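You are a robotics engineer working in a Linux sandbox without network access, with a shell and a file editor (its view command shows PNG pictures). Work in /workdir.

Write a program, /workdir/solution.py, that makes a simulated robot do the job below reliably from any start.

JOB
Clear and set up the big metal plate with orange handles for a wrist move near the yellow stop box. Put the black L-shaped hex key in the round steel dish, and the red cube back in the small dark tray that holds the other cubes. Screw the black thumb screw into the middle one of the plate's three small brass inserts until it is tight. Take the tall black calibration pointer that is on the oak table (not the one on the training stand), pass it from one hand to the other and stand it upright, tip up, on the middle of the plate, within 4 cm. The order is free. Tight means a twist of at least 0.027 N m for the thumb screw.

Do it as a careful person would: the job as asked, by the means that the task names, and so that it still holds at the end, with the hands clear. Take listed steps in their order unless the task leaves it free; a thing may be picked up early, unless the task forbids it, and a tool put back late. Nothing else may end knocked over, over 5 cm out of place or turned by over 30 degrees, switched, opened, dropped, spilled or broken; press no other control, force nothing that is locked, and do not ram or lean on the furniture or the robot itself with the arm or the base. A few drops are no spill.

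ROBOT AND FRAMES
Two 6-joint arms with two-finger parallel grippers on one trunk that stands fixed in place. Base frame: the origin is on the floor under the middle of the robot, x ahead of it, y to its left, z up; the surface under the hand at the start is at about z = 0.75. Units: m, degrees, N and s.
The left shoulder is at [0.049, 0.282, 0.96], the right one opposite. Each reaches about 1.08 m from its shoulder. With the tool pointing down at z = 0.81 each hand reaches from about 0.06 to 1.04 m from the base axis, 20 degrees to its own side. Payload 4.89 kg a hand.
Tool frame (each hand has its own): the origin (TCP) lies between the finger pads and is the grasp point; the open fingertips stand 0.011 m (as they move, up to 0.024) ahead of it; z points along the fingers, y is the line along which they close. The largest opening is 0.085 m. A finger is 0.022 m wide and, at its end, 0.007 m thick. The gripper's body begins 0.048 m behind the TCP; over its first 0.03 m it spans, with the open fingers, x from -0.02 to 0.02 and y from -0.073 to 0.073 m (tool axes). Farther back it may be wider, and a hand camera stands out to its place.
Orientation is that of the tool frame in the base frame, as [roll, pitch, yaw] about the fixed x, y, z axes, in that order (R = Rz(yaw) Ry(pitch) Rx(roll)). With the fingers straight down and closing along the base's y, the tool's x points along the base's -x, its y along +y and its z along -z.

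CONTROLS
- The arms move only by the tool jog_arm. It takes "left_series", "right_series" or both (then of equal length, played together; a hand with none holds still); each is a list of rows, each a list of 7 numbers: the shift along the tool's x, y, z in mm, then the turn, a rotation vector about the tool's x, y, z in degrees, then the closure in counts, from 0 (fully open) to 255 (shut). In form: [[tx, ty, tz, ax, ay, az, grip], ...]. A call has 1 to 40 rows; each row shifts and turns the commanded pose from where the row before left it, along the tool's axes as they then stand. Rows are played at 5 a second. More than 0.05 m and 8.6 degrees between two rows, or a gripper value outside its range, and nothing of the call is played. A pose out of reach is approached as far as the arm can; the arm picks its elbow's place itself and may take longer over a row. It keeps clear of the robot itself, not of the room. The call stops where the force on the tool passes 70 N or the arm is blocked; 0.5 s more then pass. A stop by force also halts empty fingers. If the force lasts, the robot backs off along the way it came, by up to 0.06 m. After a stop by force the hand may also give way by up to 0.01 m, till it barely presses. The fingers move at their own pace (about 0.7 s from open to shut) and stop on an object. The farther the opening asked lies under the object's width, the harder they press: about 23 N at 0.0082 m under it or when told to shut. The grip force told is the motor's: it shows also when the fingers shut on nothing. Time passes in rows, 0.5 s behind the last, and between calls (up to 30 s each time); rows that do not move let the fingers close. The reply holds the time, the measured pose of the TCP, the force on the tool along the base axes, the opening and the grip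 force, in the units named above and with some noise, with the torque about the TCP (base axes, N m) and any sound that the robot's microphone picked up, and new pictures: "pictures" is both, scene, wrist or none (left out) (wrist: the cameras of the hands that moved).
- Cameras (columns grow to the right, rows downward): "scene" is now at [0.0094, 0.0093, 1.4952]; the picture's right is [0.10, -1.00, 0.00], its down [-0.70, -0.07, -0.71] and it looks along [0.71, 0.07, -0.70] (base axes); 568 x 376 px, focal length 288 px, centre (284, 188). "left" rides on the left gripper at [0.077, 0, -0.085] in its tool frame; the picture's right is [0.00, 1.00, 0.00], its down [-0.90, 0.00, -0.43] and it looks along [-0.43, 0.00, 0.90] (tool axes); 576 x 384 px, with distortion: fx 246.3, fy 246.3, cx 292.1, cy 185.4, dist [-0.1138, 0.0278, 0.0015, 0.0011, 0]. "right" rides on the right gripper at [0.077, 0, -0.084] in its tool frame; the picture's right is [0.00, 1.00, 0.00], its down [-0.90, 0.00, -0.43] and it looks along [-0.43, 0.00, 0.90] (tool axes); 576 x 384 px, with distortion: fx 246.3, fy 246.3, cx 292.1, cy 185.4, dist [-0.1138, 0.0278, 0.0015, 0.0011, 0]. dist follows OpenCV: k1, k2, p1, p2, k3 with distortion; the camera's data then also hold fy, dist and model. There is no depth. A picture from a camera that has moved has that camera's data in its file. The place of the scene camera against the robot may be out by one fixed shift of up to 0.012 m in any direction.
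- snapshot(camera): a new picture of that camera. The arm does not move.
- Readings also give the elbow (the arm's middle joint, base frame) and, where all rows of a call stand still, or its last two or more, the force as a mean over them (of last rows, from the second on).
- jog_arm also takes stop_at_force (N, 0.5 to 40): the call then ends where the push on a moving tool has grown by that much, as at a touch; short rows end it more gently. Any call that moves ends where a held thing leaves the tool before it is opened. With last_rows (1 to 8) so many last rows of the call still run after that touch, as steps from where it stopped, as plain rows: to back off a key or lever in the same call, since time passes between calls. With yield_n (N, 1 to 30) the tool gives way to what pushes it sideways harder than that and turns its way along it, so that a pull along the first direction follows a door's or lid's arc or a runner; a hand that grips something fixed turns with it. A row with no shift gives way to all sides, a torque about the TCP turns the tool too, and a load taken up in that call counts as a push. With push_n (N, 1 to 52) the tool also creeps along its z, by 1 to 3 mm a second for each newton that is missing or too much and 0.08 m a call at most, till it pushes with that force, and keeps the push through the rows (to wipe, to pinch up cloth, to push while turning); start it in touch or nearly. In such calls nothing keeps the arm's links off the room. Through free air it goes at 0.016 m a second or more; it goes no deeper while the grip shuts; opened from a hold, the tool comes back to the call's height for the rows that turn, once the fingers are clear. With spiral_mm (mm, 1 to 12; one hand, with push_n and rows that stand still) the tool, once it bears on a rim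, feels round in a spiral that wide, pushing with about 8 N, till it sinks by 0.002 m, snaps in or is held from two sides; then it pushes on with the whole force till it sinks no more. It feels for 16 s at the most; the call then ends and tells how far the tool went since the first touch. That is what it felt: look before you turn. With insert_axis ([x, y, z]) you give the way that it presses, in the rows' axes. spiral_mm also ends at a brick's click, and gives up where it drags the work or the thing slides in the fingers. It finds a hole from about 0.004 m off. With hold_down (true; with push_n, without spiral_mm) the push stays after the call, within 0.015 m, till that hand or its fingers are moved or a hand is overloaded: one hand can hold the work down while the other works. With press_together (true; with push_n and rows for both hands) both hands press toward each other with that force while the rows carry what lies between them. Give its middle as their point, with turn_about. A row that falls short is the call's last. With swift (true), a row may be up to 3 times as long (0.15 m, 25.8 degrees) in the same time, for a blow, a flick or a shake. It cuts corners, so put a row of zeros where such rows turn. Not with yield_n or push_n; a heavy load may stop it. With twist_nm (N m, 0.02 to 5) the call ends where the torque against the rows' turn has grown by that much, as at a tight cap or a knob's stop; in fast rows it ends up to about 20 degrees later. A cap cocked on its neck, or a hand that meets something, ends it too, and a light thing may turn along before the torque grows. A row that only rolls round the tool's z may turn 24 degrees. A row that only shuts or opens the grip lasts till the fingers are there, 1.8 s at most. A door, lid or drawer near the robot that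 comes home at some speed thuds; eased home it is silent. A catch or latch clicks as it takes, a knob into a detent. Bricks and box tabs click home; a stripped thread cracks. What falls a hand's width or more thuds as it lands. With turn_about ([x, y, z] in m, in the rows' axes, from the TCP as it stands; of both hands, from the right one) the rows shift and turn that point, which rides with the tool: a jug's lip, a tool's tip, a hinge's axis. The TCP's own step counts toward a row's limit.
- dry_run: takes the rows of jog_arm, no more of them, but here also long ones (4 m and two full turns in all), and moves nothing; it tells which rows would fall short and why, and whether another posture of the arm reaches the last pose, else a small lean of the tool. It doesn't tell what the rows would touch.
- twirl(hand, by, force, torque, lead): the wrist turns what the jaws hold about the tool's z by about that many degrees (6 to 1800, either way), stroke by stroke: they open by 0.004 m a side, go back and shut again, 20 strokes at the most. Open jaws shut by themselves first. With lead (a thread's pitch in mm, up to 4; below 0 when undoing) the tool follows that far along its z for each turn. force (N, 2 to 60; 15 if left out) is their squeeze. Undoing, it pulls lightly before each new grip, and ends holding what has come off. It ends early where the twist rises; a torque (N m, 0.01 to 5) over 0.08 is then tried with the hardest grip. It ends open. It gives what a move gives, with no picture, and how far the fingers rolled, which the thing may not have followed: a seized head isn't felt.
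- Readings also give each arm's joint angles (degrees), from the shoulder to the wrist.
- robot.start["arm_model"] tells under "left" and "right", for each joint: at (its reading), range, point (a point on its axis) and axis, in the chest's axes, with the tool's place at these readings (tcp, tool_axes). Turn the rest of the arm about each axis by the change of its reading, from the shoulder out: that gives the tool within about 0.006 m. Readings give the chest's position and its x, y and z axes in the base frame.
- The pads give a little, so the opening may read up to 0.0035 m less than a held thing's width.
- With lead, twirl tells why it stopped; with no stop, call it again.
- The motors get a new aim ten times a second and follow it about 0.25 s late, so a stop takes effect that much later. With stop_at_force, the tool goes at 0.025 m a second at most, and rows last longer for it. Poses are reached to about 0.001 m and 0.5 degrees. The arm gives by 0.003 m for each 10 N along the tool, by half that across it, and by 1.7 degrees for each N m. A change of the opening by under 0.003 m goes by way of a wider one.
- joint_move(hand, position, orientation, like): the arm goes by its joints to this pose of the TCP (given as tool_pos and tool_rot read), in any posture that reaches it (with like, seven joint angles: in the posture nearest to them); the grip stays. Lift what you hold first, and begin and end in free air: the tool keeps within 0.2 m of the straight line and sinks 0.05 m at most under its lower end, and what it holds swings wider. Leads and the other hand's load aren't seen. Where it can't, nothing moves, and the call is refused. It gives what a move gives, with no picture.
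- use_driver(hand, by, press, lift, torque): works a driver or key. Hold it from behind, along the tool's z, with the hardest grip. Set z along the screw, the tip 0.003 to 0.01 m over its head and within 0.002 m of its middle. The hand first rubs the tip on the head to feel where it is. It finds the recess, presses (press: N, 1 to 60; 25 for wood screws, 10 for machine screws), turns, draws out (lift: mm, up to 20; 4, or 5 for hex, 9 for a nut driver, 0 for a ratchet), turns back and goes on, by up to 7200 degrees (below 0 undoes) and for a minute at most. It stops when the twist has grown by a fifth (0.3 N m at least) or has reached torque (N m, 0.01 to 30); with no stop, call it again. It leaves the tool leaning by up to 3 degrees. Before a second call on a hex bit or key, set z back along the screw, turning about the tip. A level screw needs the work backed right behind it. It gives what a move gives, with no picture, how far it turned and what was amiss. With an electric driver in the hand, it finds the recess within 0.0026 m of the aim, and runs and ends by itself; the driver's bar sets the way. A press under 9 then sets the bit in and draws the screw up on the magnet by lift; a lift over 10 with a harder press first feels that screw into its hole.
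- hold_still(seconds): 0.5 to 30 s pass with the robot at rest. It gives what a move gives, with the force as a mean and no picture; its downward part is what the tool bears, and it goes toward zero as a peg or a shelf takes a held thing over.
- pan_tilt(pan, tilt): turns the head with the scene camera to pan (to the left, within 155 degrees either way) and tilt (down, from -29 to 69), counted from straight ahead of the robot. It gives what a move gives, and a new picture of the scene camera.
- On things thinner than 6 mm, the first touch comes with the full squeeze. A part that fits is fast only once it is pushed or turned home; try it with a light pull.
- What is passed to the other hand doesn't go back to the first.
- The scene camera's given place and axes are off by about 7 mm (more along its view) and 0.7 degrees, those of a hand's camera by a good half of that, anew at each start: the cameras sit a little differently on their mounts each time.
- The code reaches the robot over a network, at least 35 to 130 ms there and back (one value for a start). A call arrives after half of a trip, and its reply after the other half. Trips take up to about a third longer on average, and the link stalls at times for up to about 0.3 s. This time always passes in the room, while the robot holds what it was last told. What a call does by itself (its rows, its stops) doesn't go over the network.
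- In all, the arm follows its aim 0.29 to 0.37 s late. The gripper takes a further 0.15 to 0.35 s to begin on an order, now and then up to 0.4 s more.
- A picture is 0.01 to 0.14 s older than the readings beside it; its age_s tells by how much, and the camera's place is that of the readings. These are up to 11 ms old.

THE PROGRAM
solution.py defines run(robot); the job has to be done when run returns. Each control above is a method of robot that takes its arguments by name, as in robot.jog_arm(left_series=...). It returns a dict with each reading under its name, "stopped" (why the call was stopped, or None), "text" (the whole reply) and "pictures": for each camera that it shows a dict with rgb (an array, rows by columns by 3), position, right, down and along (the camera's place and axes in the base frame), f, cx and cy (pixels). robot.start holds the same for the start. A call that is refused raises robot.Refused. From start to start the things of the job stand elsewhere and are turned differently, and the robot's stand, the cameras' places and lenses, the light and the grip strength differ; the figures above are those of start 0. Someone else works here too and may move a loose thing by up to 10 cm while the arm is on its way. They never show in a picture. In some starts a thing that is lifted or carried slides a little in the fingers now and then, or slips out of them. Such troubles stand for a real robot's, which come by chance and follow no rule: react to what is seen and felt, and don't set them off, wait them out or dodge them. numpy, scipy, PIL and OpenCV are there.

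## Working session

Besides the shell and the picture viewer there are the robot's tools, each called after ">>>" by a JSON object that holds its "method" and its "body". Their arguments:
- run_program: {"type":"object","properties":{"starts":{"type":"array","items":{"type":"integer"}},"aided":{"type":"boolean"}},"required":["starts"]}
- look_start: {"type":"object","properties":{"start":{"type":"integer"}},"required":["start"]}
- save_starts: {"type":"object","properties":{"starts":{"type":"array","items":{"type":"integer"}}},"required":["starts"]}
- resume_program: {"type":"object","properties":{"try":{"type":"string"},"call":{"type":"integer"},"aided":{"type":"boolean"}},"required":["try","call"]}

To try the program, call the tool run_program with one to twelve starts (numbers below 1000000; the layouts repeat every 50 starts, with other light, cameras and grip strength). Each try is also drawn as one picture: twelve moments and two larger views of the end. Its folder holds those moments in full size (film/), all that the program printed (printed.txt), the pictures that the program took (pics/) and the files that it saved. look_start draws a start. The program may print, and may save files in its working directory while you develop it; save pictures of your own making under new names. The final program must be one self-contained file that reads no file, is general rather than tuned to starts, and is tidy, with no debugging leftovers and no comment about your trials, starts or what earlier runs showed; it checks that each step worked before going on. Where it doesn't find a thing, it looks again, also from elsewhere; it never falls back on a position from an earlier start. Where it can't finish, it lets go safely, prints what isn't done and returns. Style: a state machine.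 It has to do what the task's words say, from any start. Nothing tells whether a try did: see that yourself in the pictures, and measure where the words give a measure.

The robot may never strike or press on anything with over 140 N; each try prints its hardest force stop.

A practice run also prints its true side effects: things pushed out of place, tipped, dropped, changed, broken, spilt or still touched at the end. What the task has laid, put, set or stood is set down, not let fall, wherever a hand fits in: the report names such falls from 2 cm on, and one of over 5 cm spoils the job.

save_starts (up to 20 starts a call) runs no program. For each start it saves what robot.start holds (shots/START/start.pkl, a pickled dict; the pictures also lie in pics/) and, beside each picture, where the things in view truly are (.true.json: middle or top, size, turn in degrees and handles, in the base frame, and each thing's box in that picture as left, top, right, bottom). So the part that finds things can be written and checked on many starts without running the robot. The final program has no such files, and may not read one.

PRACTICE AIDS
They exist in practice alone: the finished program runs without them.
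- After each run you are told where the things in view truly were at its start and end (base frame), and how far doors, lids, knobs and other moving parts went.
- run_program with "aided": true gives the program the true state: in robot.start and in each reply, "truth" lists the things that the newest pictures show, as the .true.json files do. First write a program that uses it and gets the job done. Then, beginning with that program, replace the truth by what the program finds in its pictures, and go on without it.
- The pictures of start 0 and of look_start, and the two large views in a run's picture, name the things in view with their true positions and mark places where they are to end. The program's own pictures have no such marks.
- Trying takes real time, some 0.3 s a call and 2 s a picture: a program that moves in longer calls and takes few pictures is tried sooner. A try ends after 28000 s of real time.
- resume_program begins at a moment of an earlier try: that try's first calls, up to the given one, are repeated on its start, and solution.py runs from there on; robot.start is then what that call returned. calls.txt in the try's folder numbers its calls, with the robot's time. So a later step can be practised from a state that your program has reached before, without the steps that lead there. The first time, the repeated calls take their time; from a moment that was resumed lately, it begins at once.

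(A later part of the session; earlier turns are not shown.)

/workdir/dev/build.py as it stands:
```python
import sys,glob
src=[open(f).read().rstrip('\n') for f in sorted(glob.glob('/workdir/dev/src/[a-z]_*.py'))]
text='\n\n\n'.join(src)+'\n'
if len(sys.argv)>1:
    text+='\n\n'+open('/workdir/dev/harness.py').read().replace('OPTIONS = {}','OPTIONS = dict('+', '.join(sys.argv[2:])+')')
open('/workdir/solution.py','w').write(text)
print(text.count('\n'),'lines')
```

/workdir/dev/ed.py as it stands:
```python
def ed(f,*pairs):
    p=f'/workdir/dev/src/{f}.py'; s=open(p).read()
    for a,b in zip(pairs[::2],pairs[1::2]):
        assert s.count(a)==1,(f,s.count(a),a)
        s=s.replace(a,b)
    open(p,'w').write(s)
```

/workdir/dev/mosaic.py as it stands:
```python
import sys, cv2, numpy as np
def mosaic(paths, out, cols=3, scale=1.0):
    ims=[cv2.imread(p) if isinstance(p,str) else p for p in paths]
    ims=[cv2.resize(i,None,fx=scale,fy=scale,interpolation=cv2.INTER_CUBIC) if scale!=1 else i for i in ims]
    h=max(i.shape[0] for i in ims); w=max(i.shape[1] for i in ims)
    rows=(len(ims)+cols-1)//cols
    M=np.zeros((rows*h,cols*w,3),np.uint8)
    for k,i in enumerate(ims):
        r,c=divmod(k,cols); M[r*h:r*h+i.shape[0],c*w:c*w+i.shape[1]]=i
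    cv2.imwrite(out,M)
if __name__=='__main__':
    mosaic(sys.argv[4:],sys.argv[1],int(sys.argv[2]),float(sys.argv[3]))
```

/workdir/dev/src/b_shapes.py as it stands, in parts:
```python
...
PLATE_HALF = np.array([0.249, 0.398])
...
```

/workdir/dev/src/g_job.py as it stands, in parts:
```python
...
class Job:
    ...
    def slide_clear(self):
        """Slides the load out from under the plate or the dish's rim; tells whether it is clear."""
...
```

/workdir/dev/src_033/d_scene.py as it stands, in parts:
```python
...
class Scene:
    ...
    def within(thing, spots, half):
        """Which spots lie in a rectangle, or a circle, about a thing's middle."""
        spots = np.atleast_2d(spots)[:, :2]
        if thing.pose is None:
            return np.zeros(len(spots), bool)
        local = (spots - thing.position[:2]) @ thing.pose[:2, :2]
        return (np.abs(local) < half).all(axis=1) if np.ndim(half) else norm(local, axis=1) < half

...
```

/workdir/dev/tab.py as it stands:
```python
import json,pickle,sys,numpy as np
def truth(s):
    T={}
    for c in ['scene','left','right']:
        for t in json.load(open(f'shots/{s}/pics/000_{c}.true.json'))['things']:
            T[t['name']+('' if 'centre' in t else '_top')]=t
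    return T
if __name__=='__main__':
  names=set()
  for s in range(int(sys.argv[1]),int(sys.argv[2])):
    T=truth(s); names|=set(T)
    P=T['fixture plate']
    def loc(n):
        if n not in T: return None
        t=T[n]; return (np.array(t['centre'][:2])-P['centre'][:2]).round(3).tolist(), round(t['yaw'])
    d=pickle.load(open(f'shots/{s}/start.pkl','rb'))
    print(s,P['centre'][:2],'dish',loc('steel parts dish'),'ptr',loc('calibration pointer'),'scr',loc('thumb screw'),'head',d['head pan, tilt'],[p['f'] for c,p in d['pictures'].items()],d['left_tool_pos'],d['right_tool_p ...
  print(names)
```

```bash
cd /workdir; for r in 128 120; do grep "INDUCED\|plan\|SETBACK\|spot.* hex key\|slide_clear" runs/037_start$r/log.txt | cut -c1-150 | tail -22; echo; done; grep -v "^ *[0-9.]* *jog_arm\|pan_tilt" runs/037_start124/log.txt | cut -c1-150 | sed -n '22,200p'
```

```text
  119.7   plan ('right', (0, 0, 0), (180, 0, 1), '')
  150.0   slide_clear -> True
  152.7 INDUCED DROP hex key [ 0.6968 -0.3859  0.8273 99.3007 -0.1   ]
  167.0 SETBACK place the hex key slipped out of the right hand
  176.2   spot hex key OK 0.59 true None pic#27 cpu 0.5
  183.2   spot3 hex key OK 0.79 true None pic#27 cpu 1.8
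  183.2   plan ('right', (-35, 0, 0), (0, 12, 1), '')
  213.6   slide_clear -> True
  216.2 INDUCED DROP hex key [  0.6967  -0.346    0.8273 -98.0304   2.8   ]
  229.5 SETBACK place the hex key slipped out of the right hand
  238.0   spot hex key OK 0.59 true None pic#34 cpu 0.5
  244.8   spot3 hex key OK 0.82 true None pic#34 cpu 2.1
  244.8   plan ('right', (-35, 0, 0), (180, 0, 1), '')
  277.3   slide_clear -> True
  279.9 INDUCED DROP hex key [ 0.6962 -0.3484  0.8289 82.484   8.9   ]
  291.7 SETBACK place the hex key slipped out of the right hand
  300.3   spot hex key OK 0.63 true None pic#41 cpu 0.4
  307.0   spot3 hex key OK 0.81 true None pic#41 cpu 2.1
  307.0   plan ('right', (-35, 0, 0), (0, 12, -1), '')
  328.0   slide_clear -> True
  367.9   spot hex key OK 0.98 true None pic#50 cpu 0.8
  373.9   spot hex key OK 0.98 true None pic#52 cpu 0.7

  113.3   spot hex key OK 0.93 true None pic#21 cpu 0.4
  122.8   spot hex key OK 0.89 true None pic#23 cpu 0.4
  122.8   plan ('right', (0, 0, 0), (180, 0, 1), '')
  147.2   slide_clear -> True
  149.9 INDUCED DROP hex key [ 0.6998 -0.2879  0.8276 93.9165 -0.2   ]
  157.5 SETBACK place the hex key slipped out of the right hand
  166.9   spot hex key OK 0.97 true None pic#28 cpu 0.4
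  170.0   spot hex key OK 0.97 true None pic#29 cpu 0.4
  170.0   plan ('right', (0, 0, 0), (180, 0, 1), '')
  192.7   slide_clear -> True
  195.3 INDUCED DROP hex key [ 0.6972 -0.2924  0.8276 89.342   0.1   ]
  202.9 SETBACK place the hex key slipped out of the right hand
  212.4   spot hex key OK 0.96 true None pic#34 cpu 0.4
  212.4   plan ('right', (0, 0, 0), (180, 0, 1), '')
  231.5   slide_clear -> True
  234.2 INDUCED DROP hex key [ 0.699  -0.2941  0.8276 93.6987  0.2   ]
  241.3 SETBACK place the hex key slipped out of the right hand
  250.6   spot hex key OK 0.94 true None pic#39 cpu 0.4
  250.6   plan ('right', (0, 0, 0), (180, 12, 1), '')
  271.5   slide_clear -> True
  309.1   spot hex key OK 0.97 true None pic#46 cpu 0.6
  314.8   spot hex key OK 0.97 true None pic#48 cpu 0.6

  119.5   spot dish OK 0.99 true None pic#23 cpu 0.0
  123.3   spot hex key OK 0.90 true None pic#24 cpu 0.4
  123.3 STATE PICK hex key
  123.3   plan ('right', (0, 0, 0), (180, 0, 1), '')
  131.7   track hex key OK 0.96 true None pic#25 cpu 0.0
  135.4   track hex key OK 0.95 true None pic#26 cpu 0.0
  139.6   track hex key OK 0.90 true None pic#27 cpu 0.0
  146.0   slide_clear -> True
  148.7 STATE PLACE hex key
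  148.7 INDUCED DROP hex key [ 0.6909 -0.3402  0.8277 94.4083  0.    ]
  157.2     hold_still r 0 {'seconds': 2} [   0.8085   -0.2919    0.9175 -267.5007    0.1   ] w 0.0199 F [0.0, -0.5, 0.7]   
  157.2 SETBACK place the hex key slipped out of the right hand
  157.2 STATE RECOVER hex key
  157.2 STATE FIND hex key
  161.1   spot dish OK 0.99 true None pic#28 cpu 0.0
  165.0   spot hex key OK 0.94 true None pic#29 cpu 0.4
  168.1   spot hex key OK 0.93 true None pic#30 cpu 0.4
  168.1 STATE PICK hex key
  168.1   plan ('right', (0, 0, 0), (180, 0, 1), '')
  172.2   track hex key OK 0.91 true None pic#31 cpu 0.0
  177.1   track hex key OK 0.92 true None pic#32 cpu 0.0
  181.3   track hex key OK 0.89 true None pic#33 cpu 0.0
  189.4   slide_clear -> True
  192.1 STATE PLACE hex key
  192.1 INDUCED DROP hex key [ 0.6967 -0.3369  0.8276 83.8826  0.    ]
  206.3     hold_still r 0 {'seconds': 2} [ 0.6972 -0.338   0.8272 84.2    -0.    ] w 0.0201 F [-0.2, -0.3, -0.3]   
  206.3 SETBACK place the hex key slipped out of the right hand
  206.3 STATE RECOVER hex key
  206.3 STATE FIND hex key
  210.6   spot dish OK 0.99 true None pic#34 cpu 0.0
  214.0   spot hex key OK 0.54 true None pic#35 cpu 0.5
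  220.8   spot3 hex key OK 0.68 true None pic#35 cpu 1.9
  220.8 STATE PICK hex key
  220.8   plan ('right', (0, 0, 0), (0, 12, 1), '')
  226.4   track hex key OK 0.95 true None pic#38 cpu 0.0
  228.9   track hex key OK 0.93 true None pic#39 cpu 0.0
  233.0   track hex key OK 0.91 true None pic#40 cpu 0.0
  244.1   slide_clear -> True
  250.8     hold_still r 0 {'seconds': 2} [   0.7014   -0.318     0.8202 -268.6056    3.2   ] w 0.0198 F [1.0, 0.2, -0.4]   
  250.8 SETBACK pick the hex key slipped out of the right hand
  250.8 STATE RECOVER hex key
  251.9 STATE FIND hex key
  255.7   spot dish OK 0.99 true None pic#41 cpu 0.0
  259.1   spot hex key OK 0.59 true None pic#42 cpu 0.5
  265.9   spot3 hex key OK 0.84 true None pic#42 cpu 1.9
  265.9 STATE PICK hex key
  265.9   plan ('right', (-35, 0, 0), (180, 0, 1), '')
  271.5   track hex key OK 0.86 true None pic#45 cpu 0.0
  274.0   track hex key OK 0.79 true None pic#46 cpu 0.0
  277.9   track hex key OK 0.67 true None pic#47 cpu 0.0
  285.9   slide_clear -> True
  288.6 STATE PLACE hex key
  288.6 INDUCED DROP hex key [ 0.6928 -0.2986  0.8267 99.8856  9.    ]
  300.4     hold_still r 0 {'seconds': 2} [   0.6924   -0.2988    0.8262 -260.1       8.9   ] w 0.0199 F [0.3, -0.7, -0.2]   
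  300.4 SETBACK place the hex key slipped out of the right hand
  300.4 STATE RECOVER hex key
  300.4 STATE FIND hex key
  304.4   spot dish OK 0.99 true None pic#48 cpu 0.0
  307.8   spot hex key OK 0.71 true None pic#49 cpu 0.5
  310.8   spot hex key OK 0.91 true None pic#50 cpu 0.4
  310.8 STATE PICK hex key
  310.8   plan ('right', (-35, 0, 0), (0, 0, 1), '')
  318.9   track hex key OK 0.57 true None pic#51 cpu 0.0
  323.7   track hex key OK 0.57 true None pic#52 cpu 0.0
  327.9   track hex key OK 0.56 true None pic#53 cpu 0.0
  334.3   slide_clear -> True
  337.0 STATE PLACE hex key
  348.6   run_in -> True
  349.6   track dish OK 0.50 true None pic#54 cpu 0.0
  356.3   lower -> 0.030000000000000138
  357.5 STATE SET_ASIDE hex key
  365.6   lower -> 0.025800000000000045
  369.9 STATE FIND hex key
  374.0   spot dish OK 0.99 true None pic#55 cpu 0.0
  377.4   spot hex key OK 0.98 true None pic#56 cpu 0.4
  377.4 STATE PICK hex key
  377.4   plan ('right', (0, 0, 0), (180, 0, 1), '')
  385.6   track hex key OK 0.96 true None pic#57 cpu 0.0
  388.1   track hex key OK 0.97 true None pic#58 cpu 0.0
  392.3   track hex key OK 0.96 true None pic#59 cpu 0.0
  398.7   slide_clear -> True
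  401.4 STATE PLACE hex key
  410.2   run_in -> True
  411.2   track dish OK 0.96 true None pic#60 cpu 0.0
  417.2   track dish OK 0.97 true None pic#61 cpu 0.0
  421.3   lower -> 4.170913278656041e-05
  425.7 STATE FIND hex key
  428.5   spot dish OK 0.99 true None pic#62 cpu 0.0
  431.1   spot hex key OK 0.97 true None pic#63 cpu 0.5
  431.1 STATE CHOOSE hex key
  431.1 STATE FIND hex key
  434.2   spot dish OK 0.99 true None pic#64 cpu 0.0
  436.8   spot hex key OK 0.97 true None pic#65 cpu 0.7
  436.8 STATE CHOOSE hex key
  436.8 STATE FINISH hex key
  441.9 END cpu 31.651992432
```

```bash
cd /workdir; python3 dev/lv.py 037_start124 3 0.9 35 40 42 47 49 50 51 53 54; sed -n '/^  334.3/,/^  369.9/p' runs/037_start124/log.txt | cut -c1-190
```

```text
  334.3     jog_arm r 1  [  0.6921  -0.2977   0.806  -80.1     -0.    ] w 0.0049 F [-0.4, 0.3, 2.5]   
  334.3   slide_clear -> True
  335.9     jog_arm r 4  [  0.6929  -0.2978   0.8198 -80.1     -0.    ] w 0.0049 F [-0.4, 0.1, -0.3]   
  337.0     jog_arm r 2  [  0.6928  -0.2978   0.8487 -80.1     -0.    ] w 0.0049 F [-0.1, 0.4, 0.5]   
  337.0 STATE PLACE hex key
  341.9     jog_arm r 12  [  0.6373  -0.2659   0.8317 -80.1     -0.    ] w 0.0049 F [-0.8, 0.2, -0.5]   
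  348.6     jog_arm r 30 {'stop_at_force': 4} [  0.5313  -0.1766   0.8317 -80.       0.1   ] w 0.0054 F [1.5, -0.7, 0.5]   
  348.6   run_in -> True
  349.6     jog_arm r 1  [  0.5313  -0.1766   0.8317 -80.1      0.1   ] w 0.0047 F [1.2, -1.7, 0.0]  pic#54 
  349.6   track dish OK 0.50 true None pic#54 cpu 0.0
  350.8     jog_arm r 2  [  0.5156  -0.1588   0.8315 -80.0007  -0.2   ] w 0.0047 F [0.8, -1.7, 0.0]   
  351.9     jog_arm r 2  [  0.5164  -0.1585   0.8313 -80.0007  -0.4   ] w 0.0047 F [0.2, 0.2, -0.6]   
  353.1     jog_arm r 2  [  0.5165  -0.1585   0.8314 -80.0007  -0.4   ] w 0.0047 F [0.3, 0.7, -0.3]   
  354.2     jog_arm r 2  [  0.5166  -0.1581   0.8321 -80.001   -0.3   ] w 0.0047 F [0.5, -0.5, 0.2]   
  356.3     jog_arm r 10 {'stop_at_force': 3} [  0.5178  -0.1586   0.8179 -80.0005  -0.3   ] w 0.0047 F [0.1, 0.6, -0.3] STOP stopped in row 7 (right hand): the force on the tool changed by 
  356.3   lower -> 0.030000000000000138
  357.5     jog_arm r 2  [  0.5309  -0.1744   0.8325 -80.       0.1   ] w 0.0047 F [0.0, 0.5, -0.3]   
  357.5 STATE SET_ASIDE hex key
  362.2     jog_arm r 14  [  0.5816   0.0453   0.8181 -89.9995   0.1   ] w 0.0047 F [0.1, -0.5, -0.1]   
  363.3     jog_arm r 2  [  0.5835   0.0453   0.8181 -89.9995   0.1   ] w 0.0047 F [-0.4, 0.7, 0.0]   
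  365.6     jog_arm r 10 {'stop_at_force': 3} [  0.5837   0.0455   0.7997 -89.9995   0.1   ] w 0.0053 F [0.8, -0.8, 0.0] STOP stopped in row 8 (right hand): the force on the tool changed by 
  365.6   lower -> 0.025800000000000045
  367.0     jog_arm r 1  [  0.5837   0.0455   0.7999 -89.9995   0.1   ] w 0.0199 F [1.2, 0.3, 0.7]   
  368.3     jog_arm r 3  [  0.5832   0.0454   0.8299 -90.0003   0.1   ] w 0.0199 F [0.2, -0.3, -0.9]   
  369.9     jog_arm r 4  [  0.5836   0.0457   0.9109 -90.0003   0.1   ] w 0.0199 F [0.3, -0.2, 0.1]   
```

View /workdir/dev/m.png

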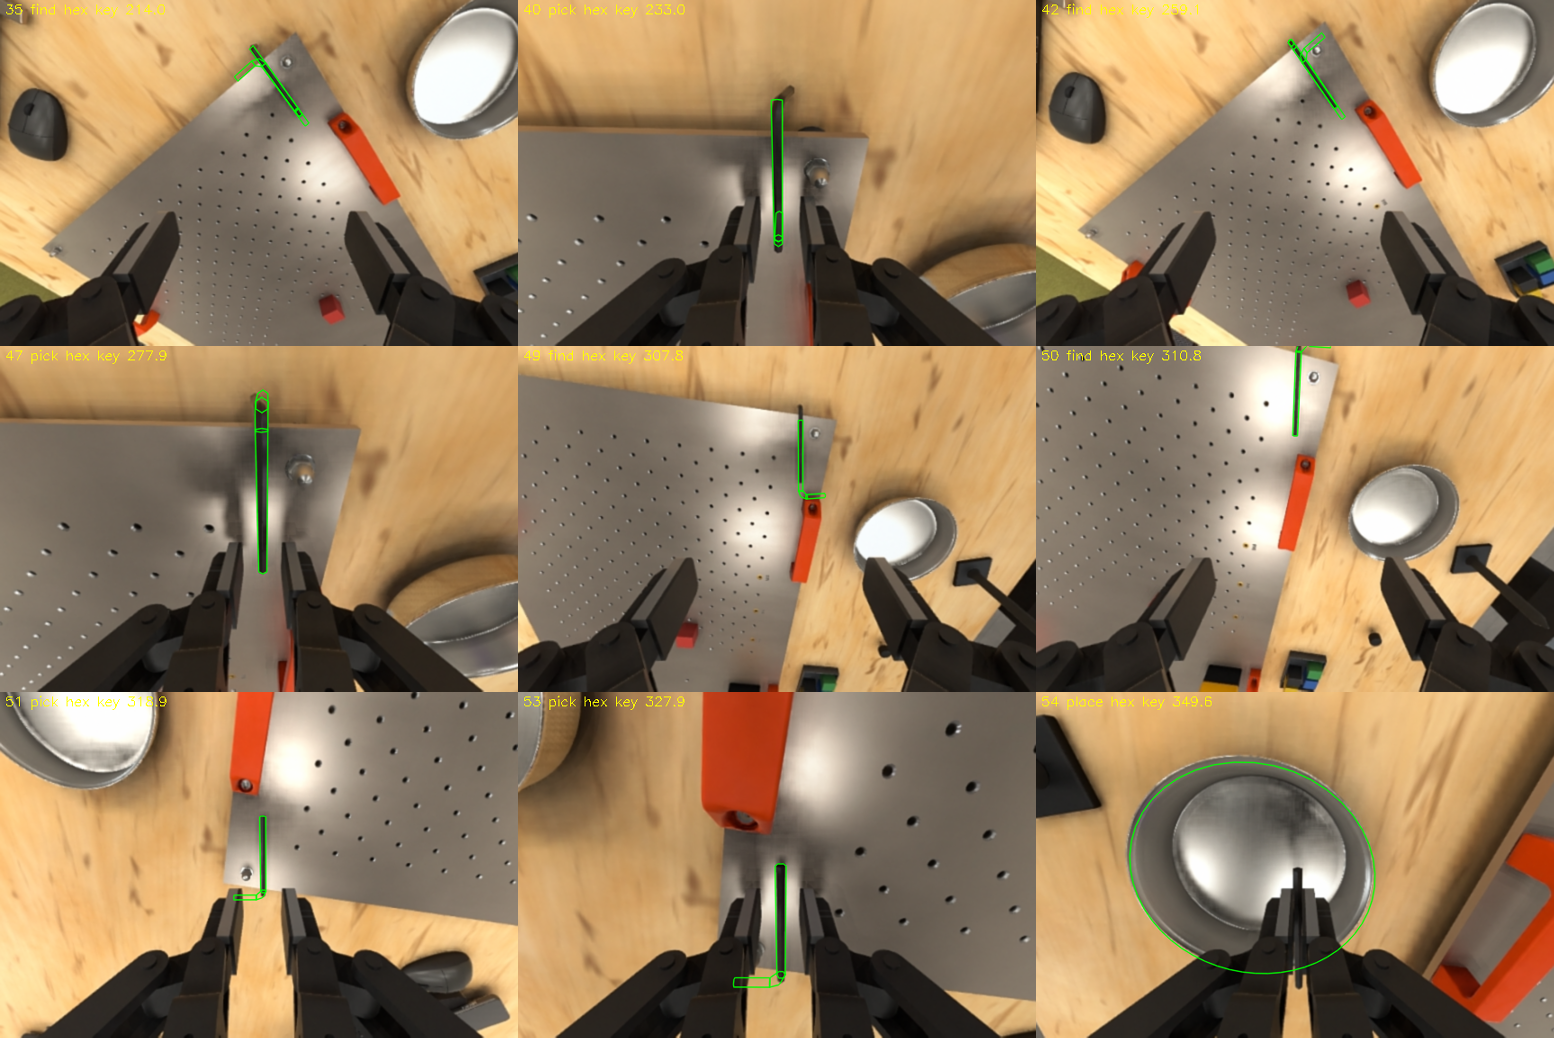

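```bash
cd /workdir/dev; python3 - <<'E'
from ed import ed
ed('g_job',
'''        if not self.slide_clear():
''','''        if not self.slide_clear() or self.may_dangle():
''',
'''    def plan_landing(self, options, awkwardness=None):''','''    def may_dangle(self):
        """Whether the key seems to lie flat so near the plate's edge that it may hang over it."""
        scene, thing = self.scene, self.thing
        on_plate, well_inside = (scene.within(scene.plate, thing.position, PLATE_HALF - inset)[0]
                                 for inset in (0, 0.06))
        return thing is scene.key and thing.stance != "hooked" and on_plate and not well_inside

    def plan_landing(self, options, awkwardness=None):''')
E
awk 'length>100' src/*.py; cd ..; python3 dev/build.py dev "only=['hex key']" "drop=['hex key']" times=3 corner=1
```

```text
1969 lines
```

>>> {"method": "run_program", "body": {"starts": [124,174,122]}}

```text
start 124: the program ran to its end; ended at 355 s after 166 calls; force stops 0; side effects: none; picture: runs/038_start124/film.png
truly, at the start (base frame, m): hex key middle [0.87, -0.13, 0.784], turned -90.0 degrees; parts dish top [0.52, -0.203, 0.764], turned 139.0 degrees; red practice cube middle [0.85, 0.04, 0.797], turned -90.0 degrees; cube tray top [0.562, 0.235, 0.752], turned -90.0 degrees; calibration pointer middle [0.352, -0.142, 0.818], turned -162.0 degrees; fixture plate middle [0.907, 0.04, 0.785], turned -90.0 degrees; yellow box stop release knob middle [0.735, 0.247, 0.874], turned to -0.0 degrees (shut 0.0, open 40.0); steel parts dish middle [0.52, -0.203, 0.771], turned 139.0 degrees; yellow stop box middle [0.735, 0.254, 0.823], turned -90.0 degrees; green practice cube middle [0.543, 0.197, 0.768], turned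 -88.0 degrees; black practice cube middle [0.581, 0.235, 0.768], turned -89.0 degrees; blue practice cube middle [0.543, 0.235, 0.768], turned -90.0 degrees; yellow practice cube middle [0.581, 0.273, 0.768], turned -91.0 degrees; cube tray middle [0.562, 0.235, 0.758], turned -90.0 degrees; thumb screw middle [0.45, 0.07, 0.764], turned -90.0 degrees
truly, at the end (base frame, m): hex key middle [0.522, -0.207, 0.766], turned -77.0 degrees; parts dish top [0.52, -0.203, 0.764], turned 139.0 degrees; red practice cube middle [0.85, 0.04, 0.797], turned -90.0 degrees; cube tray top [0.562, 0.235, 0.752], turned -90.0 degrees; middle threaded brass insert middle [0.729, -0.023, 0.778], turned -90.0 degrees; calibration pointer middle [0.352, -0.142, 0.818], turned -162.0 degrees; fixture plate middle [0.907, 0.04, 0.785], turned -90.0 degrees; turntable power switch middle [0.352, -0.8, 0.823], turned to 0.0 degrees (shut 0.0, open 60.0); turntable mode switch middle [0.352, -0.855, 0.823], turned to 0.0 degrees (shut 0.0, open 60.0)
truly, parts that move: yellow box stop release knob turns from 0 (shut) to 40 (open) degrees: -0 at the start, -0 to -0 on the way, -0 at the end; turntable power switch turns from 0 (shut) to 60 (open) degrees: 0 at the start, 0 to 0 on the way, 0 at the end; yellow box stop button slides from 0 (shut) to 5 (open) mm: -0 at the start, -0 to -0 on the way, -0 at the end; mouse wheel turns from 0 (shut) to 360 (open) degrees: -0 at the start, -0 to -0 on the way, -0 at the end; laptop enter key slides from 0 (shut) to 1 (open) mm: -0 at the start, -0 to -0 on the way, -0 at the end; laptop lid turns from 0 (shut) to 113 (open) degrees: 113.1 at the start, 113.1 to 113.1 on the way, 113.1 at the end; laptop power key slides from 0 (shut) to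 1 (open) mm: -0 at the start, -0 to -0 on the way, -0 at the end; laptop space key slides from 0 (shut) to 1 (open) mm: -0 at the start, -0 to -0 on the way, -0 at the end
PLACE: the hex key slipped out of the right hand
PLACE: the hex key slipped out of the right hand
PLACE: the hex key slipped out of the right hand
All done.

start 174: the program ran to its end; ended at 473 s after 238 calls; force stops 0; side effects: none; picture: runs/038_start174/film.png
truly, at the start (base frame, m): hex key middle [0.87, -0.13, 0.784], turned -90.0 degrees; parts dish top [0.52, -0.203, 0.764], turned 139.0 degrees; red practice cube middle [0.85, 0.04, 0.797], turned -90.0 degrees; cube tray top [0.562, 0.235, 0.752], turned -90.0 degrees; calibration pointer middle [0.352, -0.142, 0.818], turned -162.0 degrees; fixture plate middle [0.907, 0.04, 0.785], turned -90.0 degrees; yellow box stop release knob middle [0.735, 0.247, 0.874], turned to -0.0 degrees (shut 0.0, open 40.0); yellow stop box middle [0.735, 0.254, 0.823], turned -90.0 degrees; black practice cube middle [0.581, 0.235, 0.768], turned -89.0 degrees; steel parts dish middle [0.52, -0.203, 0.771], turned 139.0 degrees; yellow practice cube middle [0.581, 0.273, 0.768], turned -91.0 degrees; blue practice cube middle [0.543, 0.235, 0.768], turned -90.0 degrees; green practice cube middle [0.543, 0.197, 0.768], turned -88.0 degrees; cube tray middle [0.562, 0.235, 0.758], turned -90.0 degrees; thumb screw middle [0.45, 0.07, 0.764], turned -90.0 degrees
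truly, at the end (base frame, m): hex key middle [0.518, -0.204, 0.766], turned -116.0 degrees; parts dish top [0.52, -0.203, 0.764], turned 139.0 degrees; red practice cube middle [0.85, 0.04, 0.797], turned -90.0 degrees; cube tray top [0.562, 0.235, 0.752], turned -90.0 degrees; middle threaded brass insert middle [0.729, -0.023, 0.778], turned -90.0 degrees; calibration pointer middle [0.352, -0.142, 0.818], turned -162.0 degrees; fixture plate middle [0.907, 0.04, 0.785], turned -90.0 degrees; turntable power switch middle [0.352, -0.8, 0.823], turned to 0.0 degrees (shut 0.0, open 60.0); turntable mode switch middle [0.352, -0.855, 0.823], turned to 0.0 degrees (shut 0.0, open 60.0)
truly, parts that move: yellow box stop release knob turns from 0 (shut) to 40 (open) degrees: -0 at the start, -0 to -0 on the way, -0 at the end; turntable power switch turns from 0 (shut) to 60 (open) degrees: 0 at the start, 0 to 0 on the way, 0 at the end; yellow box stop button slides from 0 (shut) to 5 (open) mm: -0 at the start, -0 to -0 on the way, -0 at the end; mouse wheel turns from 0 (shut) to 360 (open) degrees: -0 at the start, -0 to -0 on the way, -0 at the end; laptop enter key slides from 0 (shut) to 1 (open) mm: -0 at the start, -0 to -0 on the way, -0 at the end; laptop lid turns from 0 (shut) to 113 (open) degrees: 113.1 at the start, 113.1 to 113.1 on the way, 113.1 at the end; laptop power key slides from 0 (shut) to 1 (open) mm: -0 at the start, -0 to -0 on the way, -0 at the end; turntable disc turns from 0 (shut) to 360 (open) degrees: 0 at the start, 0 to 0 on the way, 0 at the end
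PLACE: the hex key slipped out of the right hand
PLACE: the hex key slipped out of the right hand
PLACE: the hex key slipped out of the right hand
PICK: the hex key slipped out of the right hand
PICK: the hex key slipped out of the right hand
PLACE: the hex key slipped out of the right hand
All done.

start 122: the program ran to its end; ended at 442 s after 219 calls; force stops 0; side effects: none; picture: runs/038_start122/film.png
truly, at the start (base frame, m): hex key middle [0.87, -0.08, 0.784], turned -90.0 degrees; parts dish top [0.335, -0.058, 0.764], turned -55.0 degrees; red practice cube middle [0.85, 0.09, 0.797], turned -90.0 degrees; cube tray top [0.562, 0.285, 0.752], turned -90.0 degrees; calibration pointer middle [0.455, 0.217, 0.818], turned 81.0 degrees; fixture plate middle [0.907, 0.09, 0.785], turned -90.0 degrees; yellow box stop release knob middle [0.735, 0.297, 0.874], turned to -0.0 degrees (shut 0.0, open 40.0); yellow stop box middle [0.735, 0.304, 0.823], turned -90.0 degrees; yellow practice cube middle [0.581, 0.323, 0.768], turned -91.0 degrees; black practice cube middle [0.581, 0.285, 0.768], turned -89.0 degrees; blue practice cube middle [0.543, 0.285, 0.768], turned -90.0 degrees; cube tray middle [0.562, 0.285, 0.758], turned -90.0 degrees; green practice cube middle [0.543, 0.247, 0.768], turned -88.0 degrees; steel parts dish middle [0.335, -0.058, 0.771], turned -55.0 degrees; thumb screw middle [0.45, 0.12, 0.764], turned -90.0 degrees
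truly, at the end (base frame, m): hex key middle [0.335, -0.058, 0.766], turned -79.0 degrees; parts dish top [0.335, -0.058, 0.764], turned -55.0 degrees; red practice cube middle [0.85, 0.09, 0.797], turned -90.0 degrees; cube tray top [0.562, 0.285, 0.752], turned -90.0 degrees; calibration pointer middle [0.455, 0.217, 0.818], turned 81.0 degrees; fixture plate middle [0.907, 0.09, 0.785], turned -90.0 degrees; turntable power switch middle [0.352, -0.75, 0.823], turned to 0.0 degrees (shut 0.0, open 60.0); turntable mode switch middle [0.352, -0.805, 0.823], turned to 0.0 degrees (shut 0.0, open 60.0); yellow practice cube middle [0.581, 0.323, 0.768], turned -91.0 degrees; blue practice cube middle [0.543, 0.285, 0.768], turned -90.0 degrees; turntable speed switch middle [0.352, -0.86, 0.823], turned to 0.0 degrees (shut 0.0, open 60.0)
truly, parts that move: yellow box stop release knob turns from 0 (shut) to 40 (open) degrees: -0 at the start, -0 to -0 on the way, -0 at the end; turntable power switch turns from 0 (shut) to 60 (open) degrees: 0 at the start, 0 to 0 on the way, 0 at the end; yellow box stop button slides from 0 (shut) to 5 (open) mm: -0 at the start, -0 to -0 on the way, -0 at the end; laptop lid turns from 0 (shut) to 113 (open) degrees: 113.1 at the start, 113.1 to 113.1 on the way, 113.1 at the end; laptop space key slides from 0 (shut) to 1 (open) mm: -0 at the start, -0 to -0 on the way, -0 at the end; mouse wheel turns from 0 (shut) to 360 (open) degrees: -0 at the start, -0 to -0 on the way, -0 at the end; laptop enter key slides from 0 (shut) to 1 (open) mm: -0 at the start, -0 to -0 on the way, -0 at the end; laptop power key slides from 0 (shut) to 1 (open) mm: -0 at the start, -0 to -0 on the way, -0 at the end
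PLACE: the hex key slipped out of the right hand
PLACE: the hex key slipped out of the right hand
PLACE: the hex key slipped out of the right hand
All done.
```

```bash
cd /workdir; grep "INDUCED\|plan\|SETBACK\|spot.* hex key\|slide_clear\|SET_ASIDE" runs/038_start174/log.txt | cut -c1-150 | tail -32; grep -B13 "SETBACK pick" runs/038_start174/log.txt | cut -c1-150
```

```text
  162.9   spot hex key OK 0.94 true None pic#28 cpu 0.4
  162.9   plan ('right', (0, 0, 0), (180, 0, 1), '')
  182.0   slide_clear -> True
  184.6 INDUCED DROP hex key [ 0.6942 -0.3378  0.8274 82.4425  0.1   ]
  197.7 SETBACK place the hex key slipped out of the right hand
  204.9   spot hex key OK 0.60 true None pic#33 cpu 0.6
  211.6   spot3 hex key OK 0.68 true None pic#33 cpu 2.0
  211.6   plan ('right', (-35, 0, 0), (0, 12, -1), '')
  235.9   slide_clear -> True
  238.5 INDUCED DROP hex key [ 0.7    -0.309   0.8277 85.8415 -2.4   ]
  250.0 SETBACK place the hex key slipped out of the right hand
  257.6   spot hex key OK 0.53 true None pic#40 cpu 0.5
  264.2   spot3 hex key OK 0.80 true None pic#40 cpu 1.6
  264.2   plan ('right', (-35, 0, 0), (0, 12, 1), '')
  287.9   slide_clear -> True
  293.2 SETBACK pick the hex key slipped out of the right hand
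  301.5   spot hex key OK 0.53 true None pic#47 cpu 0.5
  308.1   spot3 hex key OK 0.87 true None pic#47 cpu 1.8
  308.1   plan ('right', (-35, 0, 0), (180, 0, 1), '')
  333.0   slide_clear -> True
  339.6 SETBACK pick the hex key slipped out of the right hand
  347.7   spot hex key OK 0.63 true None pic#54 cpu 0.5
  354.3   spot3 hex key OK 0.80 true None pic#54 cpu 1.8
  354.3   plan ('right', (-35, 0, 0), (0, 0, 1), '')
  378.8   slide_clear -> True
  389.2 SETBACK place the hex key slipped out of the right hand
  395.4   spot hex key OK 0.90 true None pic#61 cpu 0.5
  399.2   spot hex key OK 0.98 true None pic#62 cpu 0.3
  399.2   plan ('right', (0, 0, 0), (180, 0, 1), '')
  429.1   slide_clear -> True
  463.3   spot hex key OK 0.98 true None pic#69 cpu 0.6
  468.9   spot hex key OK 0.97 true None pic#71 cpu 0.6
  276.7   track hex key OK 0.94 true None pic#44 cpu 0.0
  279.7     jog_arm r 11 {'stop_at_force': 3} [  0.6988  -0.3043   0.8123 -95.5913   2.5   ] w 0.022 F [0.5, 0.2, -0.5]   
  280.6     jog_arm r 1  [  0.6989  -0.3043   0.8124 -95.5913   2.5   ] w 0.022 F [0.4, 1.0, 0.6]  pic#45 
  280.6   track hex key OK 0.94 true None pic#45 cpu 0.0
  282.3     jog_arm r 8 {'stop_at_force': 3} [  0.6984  -0.305    0.8063 -95.5913   2.5   ] w 0.022 F [0.7, 0.6, 0.2] STOP stopped in row 6 (right han
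  283.4     jog_arm r 2  [  0.6984  -0.305    0.8063 -95.5913   2.5   ] w 0.022 F [-0.4, 1.0, -0.6]   
  284.7     jog_arm r 1  [  0.6985  -0.3063   0.8067 -96.0916   2.4   ] w 0.0084 F [-0.9, 0.3, 2.7]   
  286.6     jog_arm r 1  [  0.6985  -0.3063   0.8067 -96.0902   2.8   ] w 0.0049 F [-0.9, -0.5, 3.6]   
  287.9     jog_arm r 1  [  0.6985  -0.3063   0.8066 -95.5906   2.7   ] w 0.0049 F [0.6, 0.2, 3.0]   
  287.9   slide_clear -> True
  289.4     jog_arm r 4  [  0.6996  -0.3051   0.8201 -95.5902   2.8   ] w 0.0002 F [0.2, -0.4, 0.5]   
  290.7     jog_arm r 1  [  0.6996  -0.3051   0.8202 -95.5902   2.8   ] w 0.0201 F [-0.5, -0.2, 1.0]   
  293.2     hold_still r 0 {'seconds': 2} [  0.6996  -0.3051   0.8201 -95.5902   2.8   ] w 0.0201 F [0.0, -0.2, 0.3]   
  293.2 SETBACK pick the hex key slipped out of the right hand
--
  321.8   track hex key OK 0.88 true None pic#51 cpu 0.0
  324.9     jog_arm r 12 {'stop_at_force': 3} [ 0.7002 -0.3029  0.8131 84.3162  9.3   ] w 0.0214 F [0.6, -0.6, 0.8]   
  325.9     jog_arm r 1  [ 0.7002 -0.303   0.8132 84.3162  9.3   ] w 0.0214 F [-0.7, -0.9, 0.7]  pic#52 
  325.9   track hex key OK 0.82 true None pic#52 cpu 0.0
  327.6     jog_arm r 8 {'stop_at_force': 3} [ 0.6999 -0.303   0.8076 84.2162  9.3   ] w 0.0214 F [-0.1, -0.1, 0.5] STOP stopped in row 5 (right hand)
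  328.6     jog_arm r 2  [ 0.7003 -0.3038  0.8074 84.3     9.3   ] w 0.0214 F [0.6, 2.0, 3.2]   
  329.9     jog_arm r 1  [ 0.7001 -0.304   0.8076 84.3     9.3   ] w 0.009 F [-0.8, 0.8, 3.7]   
  332.1     jog_arm r 1  [ 0.7001 -0.3042  0.8075 84.3     9.2   ] w 0.0047 F [0.4, -0.3, 2.7]   
  333.0     jog_arm r 1  [ 0.7001 -0.3042  0.8075 84.3     9.2   ] w 0.0047 F [-0.2, -0.2, 3.0]   
  333.0   slide_clear -> True
  335.6     jog_arm r 4  [ 0.6992 -0.3041  0.8218 84.2     9.2   ] w 0.0002 F [0.0, -0.6, 0.2] STOP stopped in row 4 (right hand): the held thing left
  337.1     jog_arm r 1  [ 0.6991 -0.3041  0.8218 84.2     9.2   ] w 0.0201 F [0.4, 0.3, -0.3]   
  339.6     hold_still r 0 {'seconds': 2} [ 0.6991 -0.3041  0.8218 84.2     9.2   ] w 0.0201 F [1.3, 0.3, 0.0]   
  339.6 SETBACK pick the hex key slipped out of the right hand
```

```bash
cd /workdir; python3 dev/build.py; rm -rf dev/src_039; cp -r dev/src dev/src_039; python3 -m pyflakes solution.py 2>/dev/null | head; python3 -c "import ast;ast.parse(open('solution.py').read())"; diff <(cat dev/src_033/*.py) <(cat dev/src/*.py); (cd dev; timeout 500 python3 mock.py 0 3 0.5 0.3 2>&1 | tail -8 | cut -c1-200)
```

```text
1824 lines
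209a210,211
>     cap_nuts = [box((x - 6, x + 6), (y - 6, y + 6), (32, 46))
>                 for x, y in itertools.product((-228, 228), (-380, 380))]
212c214
<                    rod((-172, 207, 96), (-172, 207, 132), 22), cord] + posts,
---
>                    rod((-172, 207, 96), (-172, 207, 132), 22), cord] + posts + cap_nuts,
1317a1320
>         self.blocked_grips = []   # since the last pick that worked
1389c1392,1393
<         if not self.slide_clear():
---
>         self.blocked_grips = []
>         if not self.slide_clear() or self.may_dangle():
1630c1634,1635
<             cost = grip.cost + 0.05 * hand.parked + norm(reaches, axis=1).max() ** 3
---
>             cost = grip.cost + 0.5 * self.blocked_grips.count(grip)
>             cost += 0.05 * hand.parked + norm(reaches, axis=1).max() ** 3
1670a1676
>             self.blocked_grips.append(grip)
1685,1686c1691,1692
<         floor, posts = load[:, 2].min() + 0.005, scene.posts([thing])
<         eaves = scene.posts([thing, scene.tray])
---
>         floor = (thing.position[2] if thing.stance == "hooked" else load[:, 2].min()) + 0.005
>         posts, eaves = scene.posts([thing]), scene.posts([thing, scene.tray])
1700a1707,1713
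> 
>     def may_dangle(self):
>         """Whether the key seems to lie flat so near the plate's edge that it may hang over it."""
>         scene, thing = self.scene, self.thing
>         on_plate, well_inside = (scene.within(scene.plate, thing.position, PLATE_HALF - inset)[0]
>                                  for inset in (0, 0.06))
>         return thing is scene.key and thing.stance != "hooked" and on_plate and not well_inside
Traceback (most recent call last):
  File "/workdir/dev/mock.py", line 93, in <module>
    for n in range(int(a[1]),int(a[2])): trial(n%20,n,int(a[3]),float(a[4]))
                                                      ~~~^^^^^^
ValueError: invalid literal for int() with base 10: '0.5'
```

```bash
cd /workdir/dev; timeout 400 python3 mock.py 0 4 1 0.3 2>&1 | tail -14 | cut -c1-200
```

```text
0 0 t=1553 calls=863 pics=227 cpu=54 r:x key 90/0 | drop hex key flipped [ 0.8   -0.086  0.785] | PICK: the hex key slipped out of the right hand | r:x key -42/0 | drop hex key flipped [ 0.747 -0.042 
1 1 t=1432 calls=771 pics=205 cpu=27 r:x key 52/12 | drop hex key flipped [ 0.835 -0.086  0.785] | PLACE: the hex key slipped out of the right hand | r:x key 90/0 | drop hex key flipped [ 0.886 -0.093
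2 2 t=1401 calls=911 pics=260 cpu=25 r:x key 90/25 | drop hex key upright [0.923 0.021 0.785] | PICK: the hex key slipped out of the right hand | l:x key -24/25 | drop hex key flipped [0.763 0.002 0.7
3 3 t=1566 calls=1030 pics=288 cpu=46 r:x key 108/0 | drop hex key upright [ 0.757 -0.021  0.785] | PLACE: the hex key slipped out of the right hand | r:x key 1/0 | drop hex key flipped [ 0.79  -0.047
```

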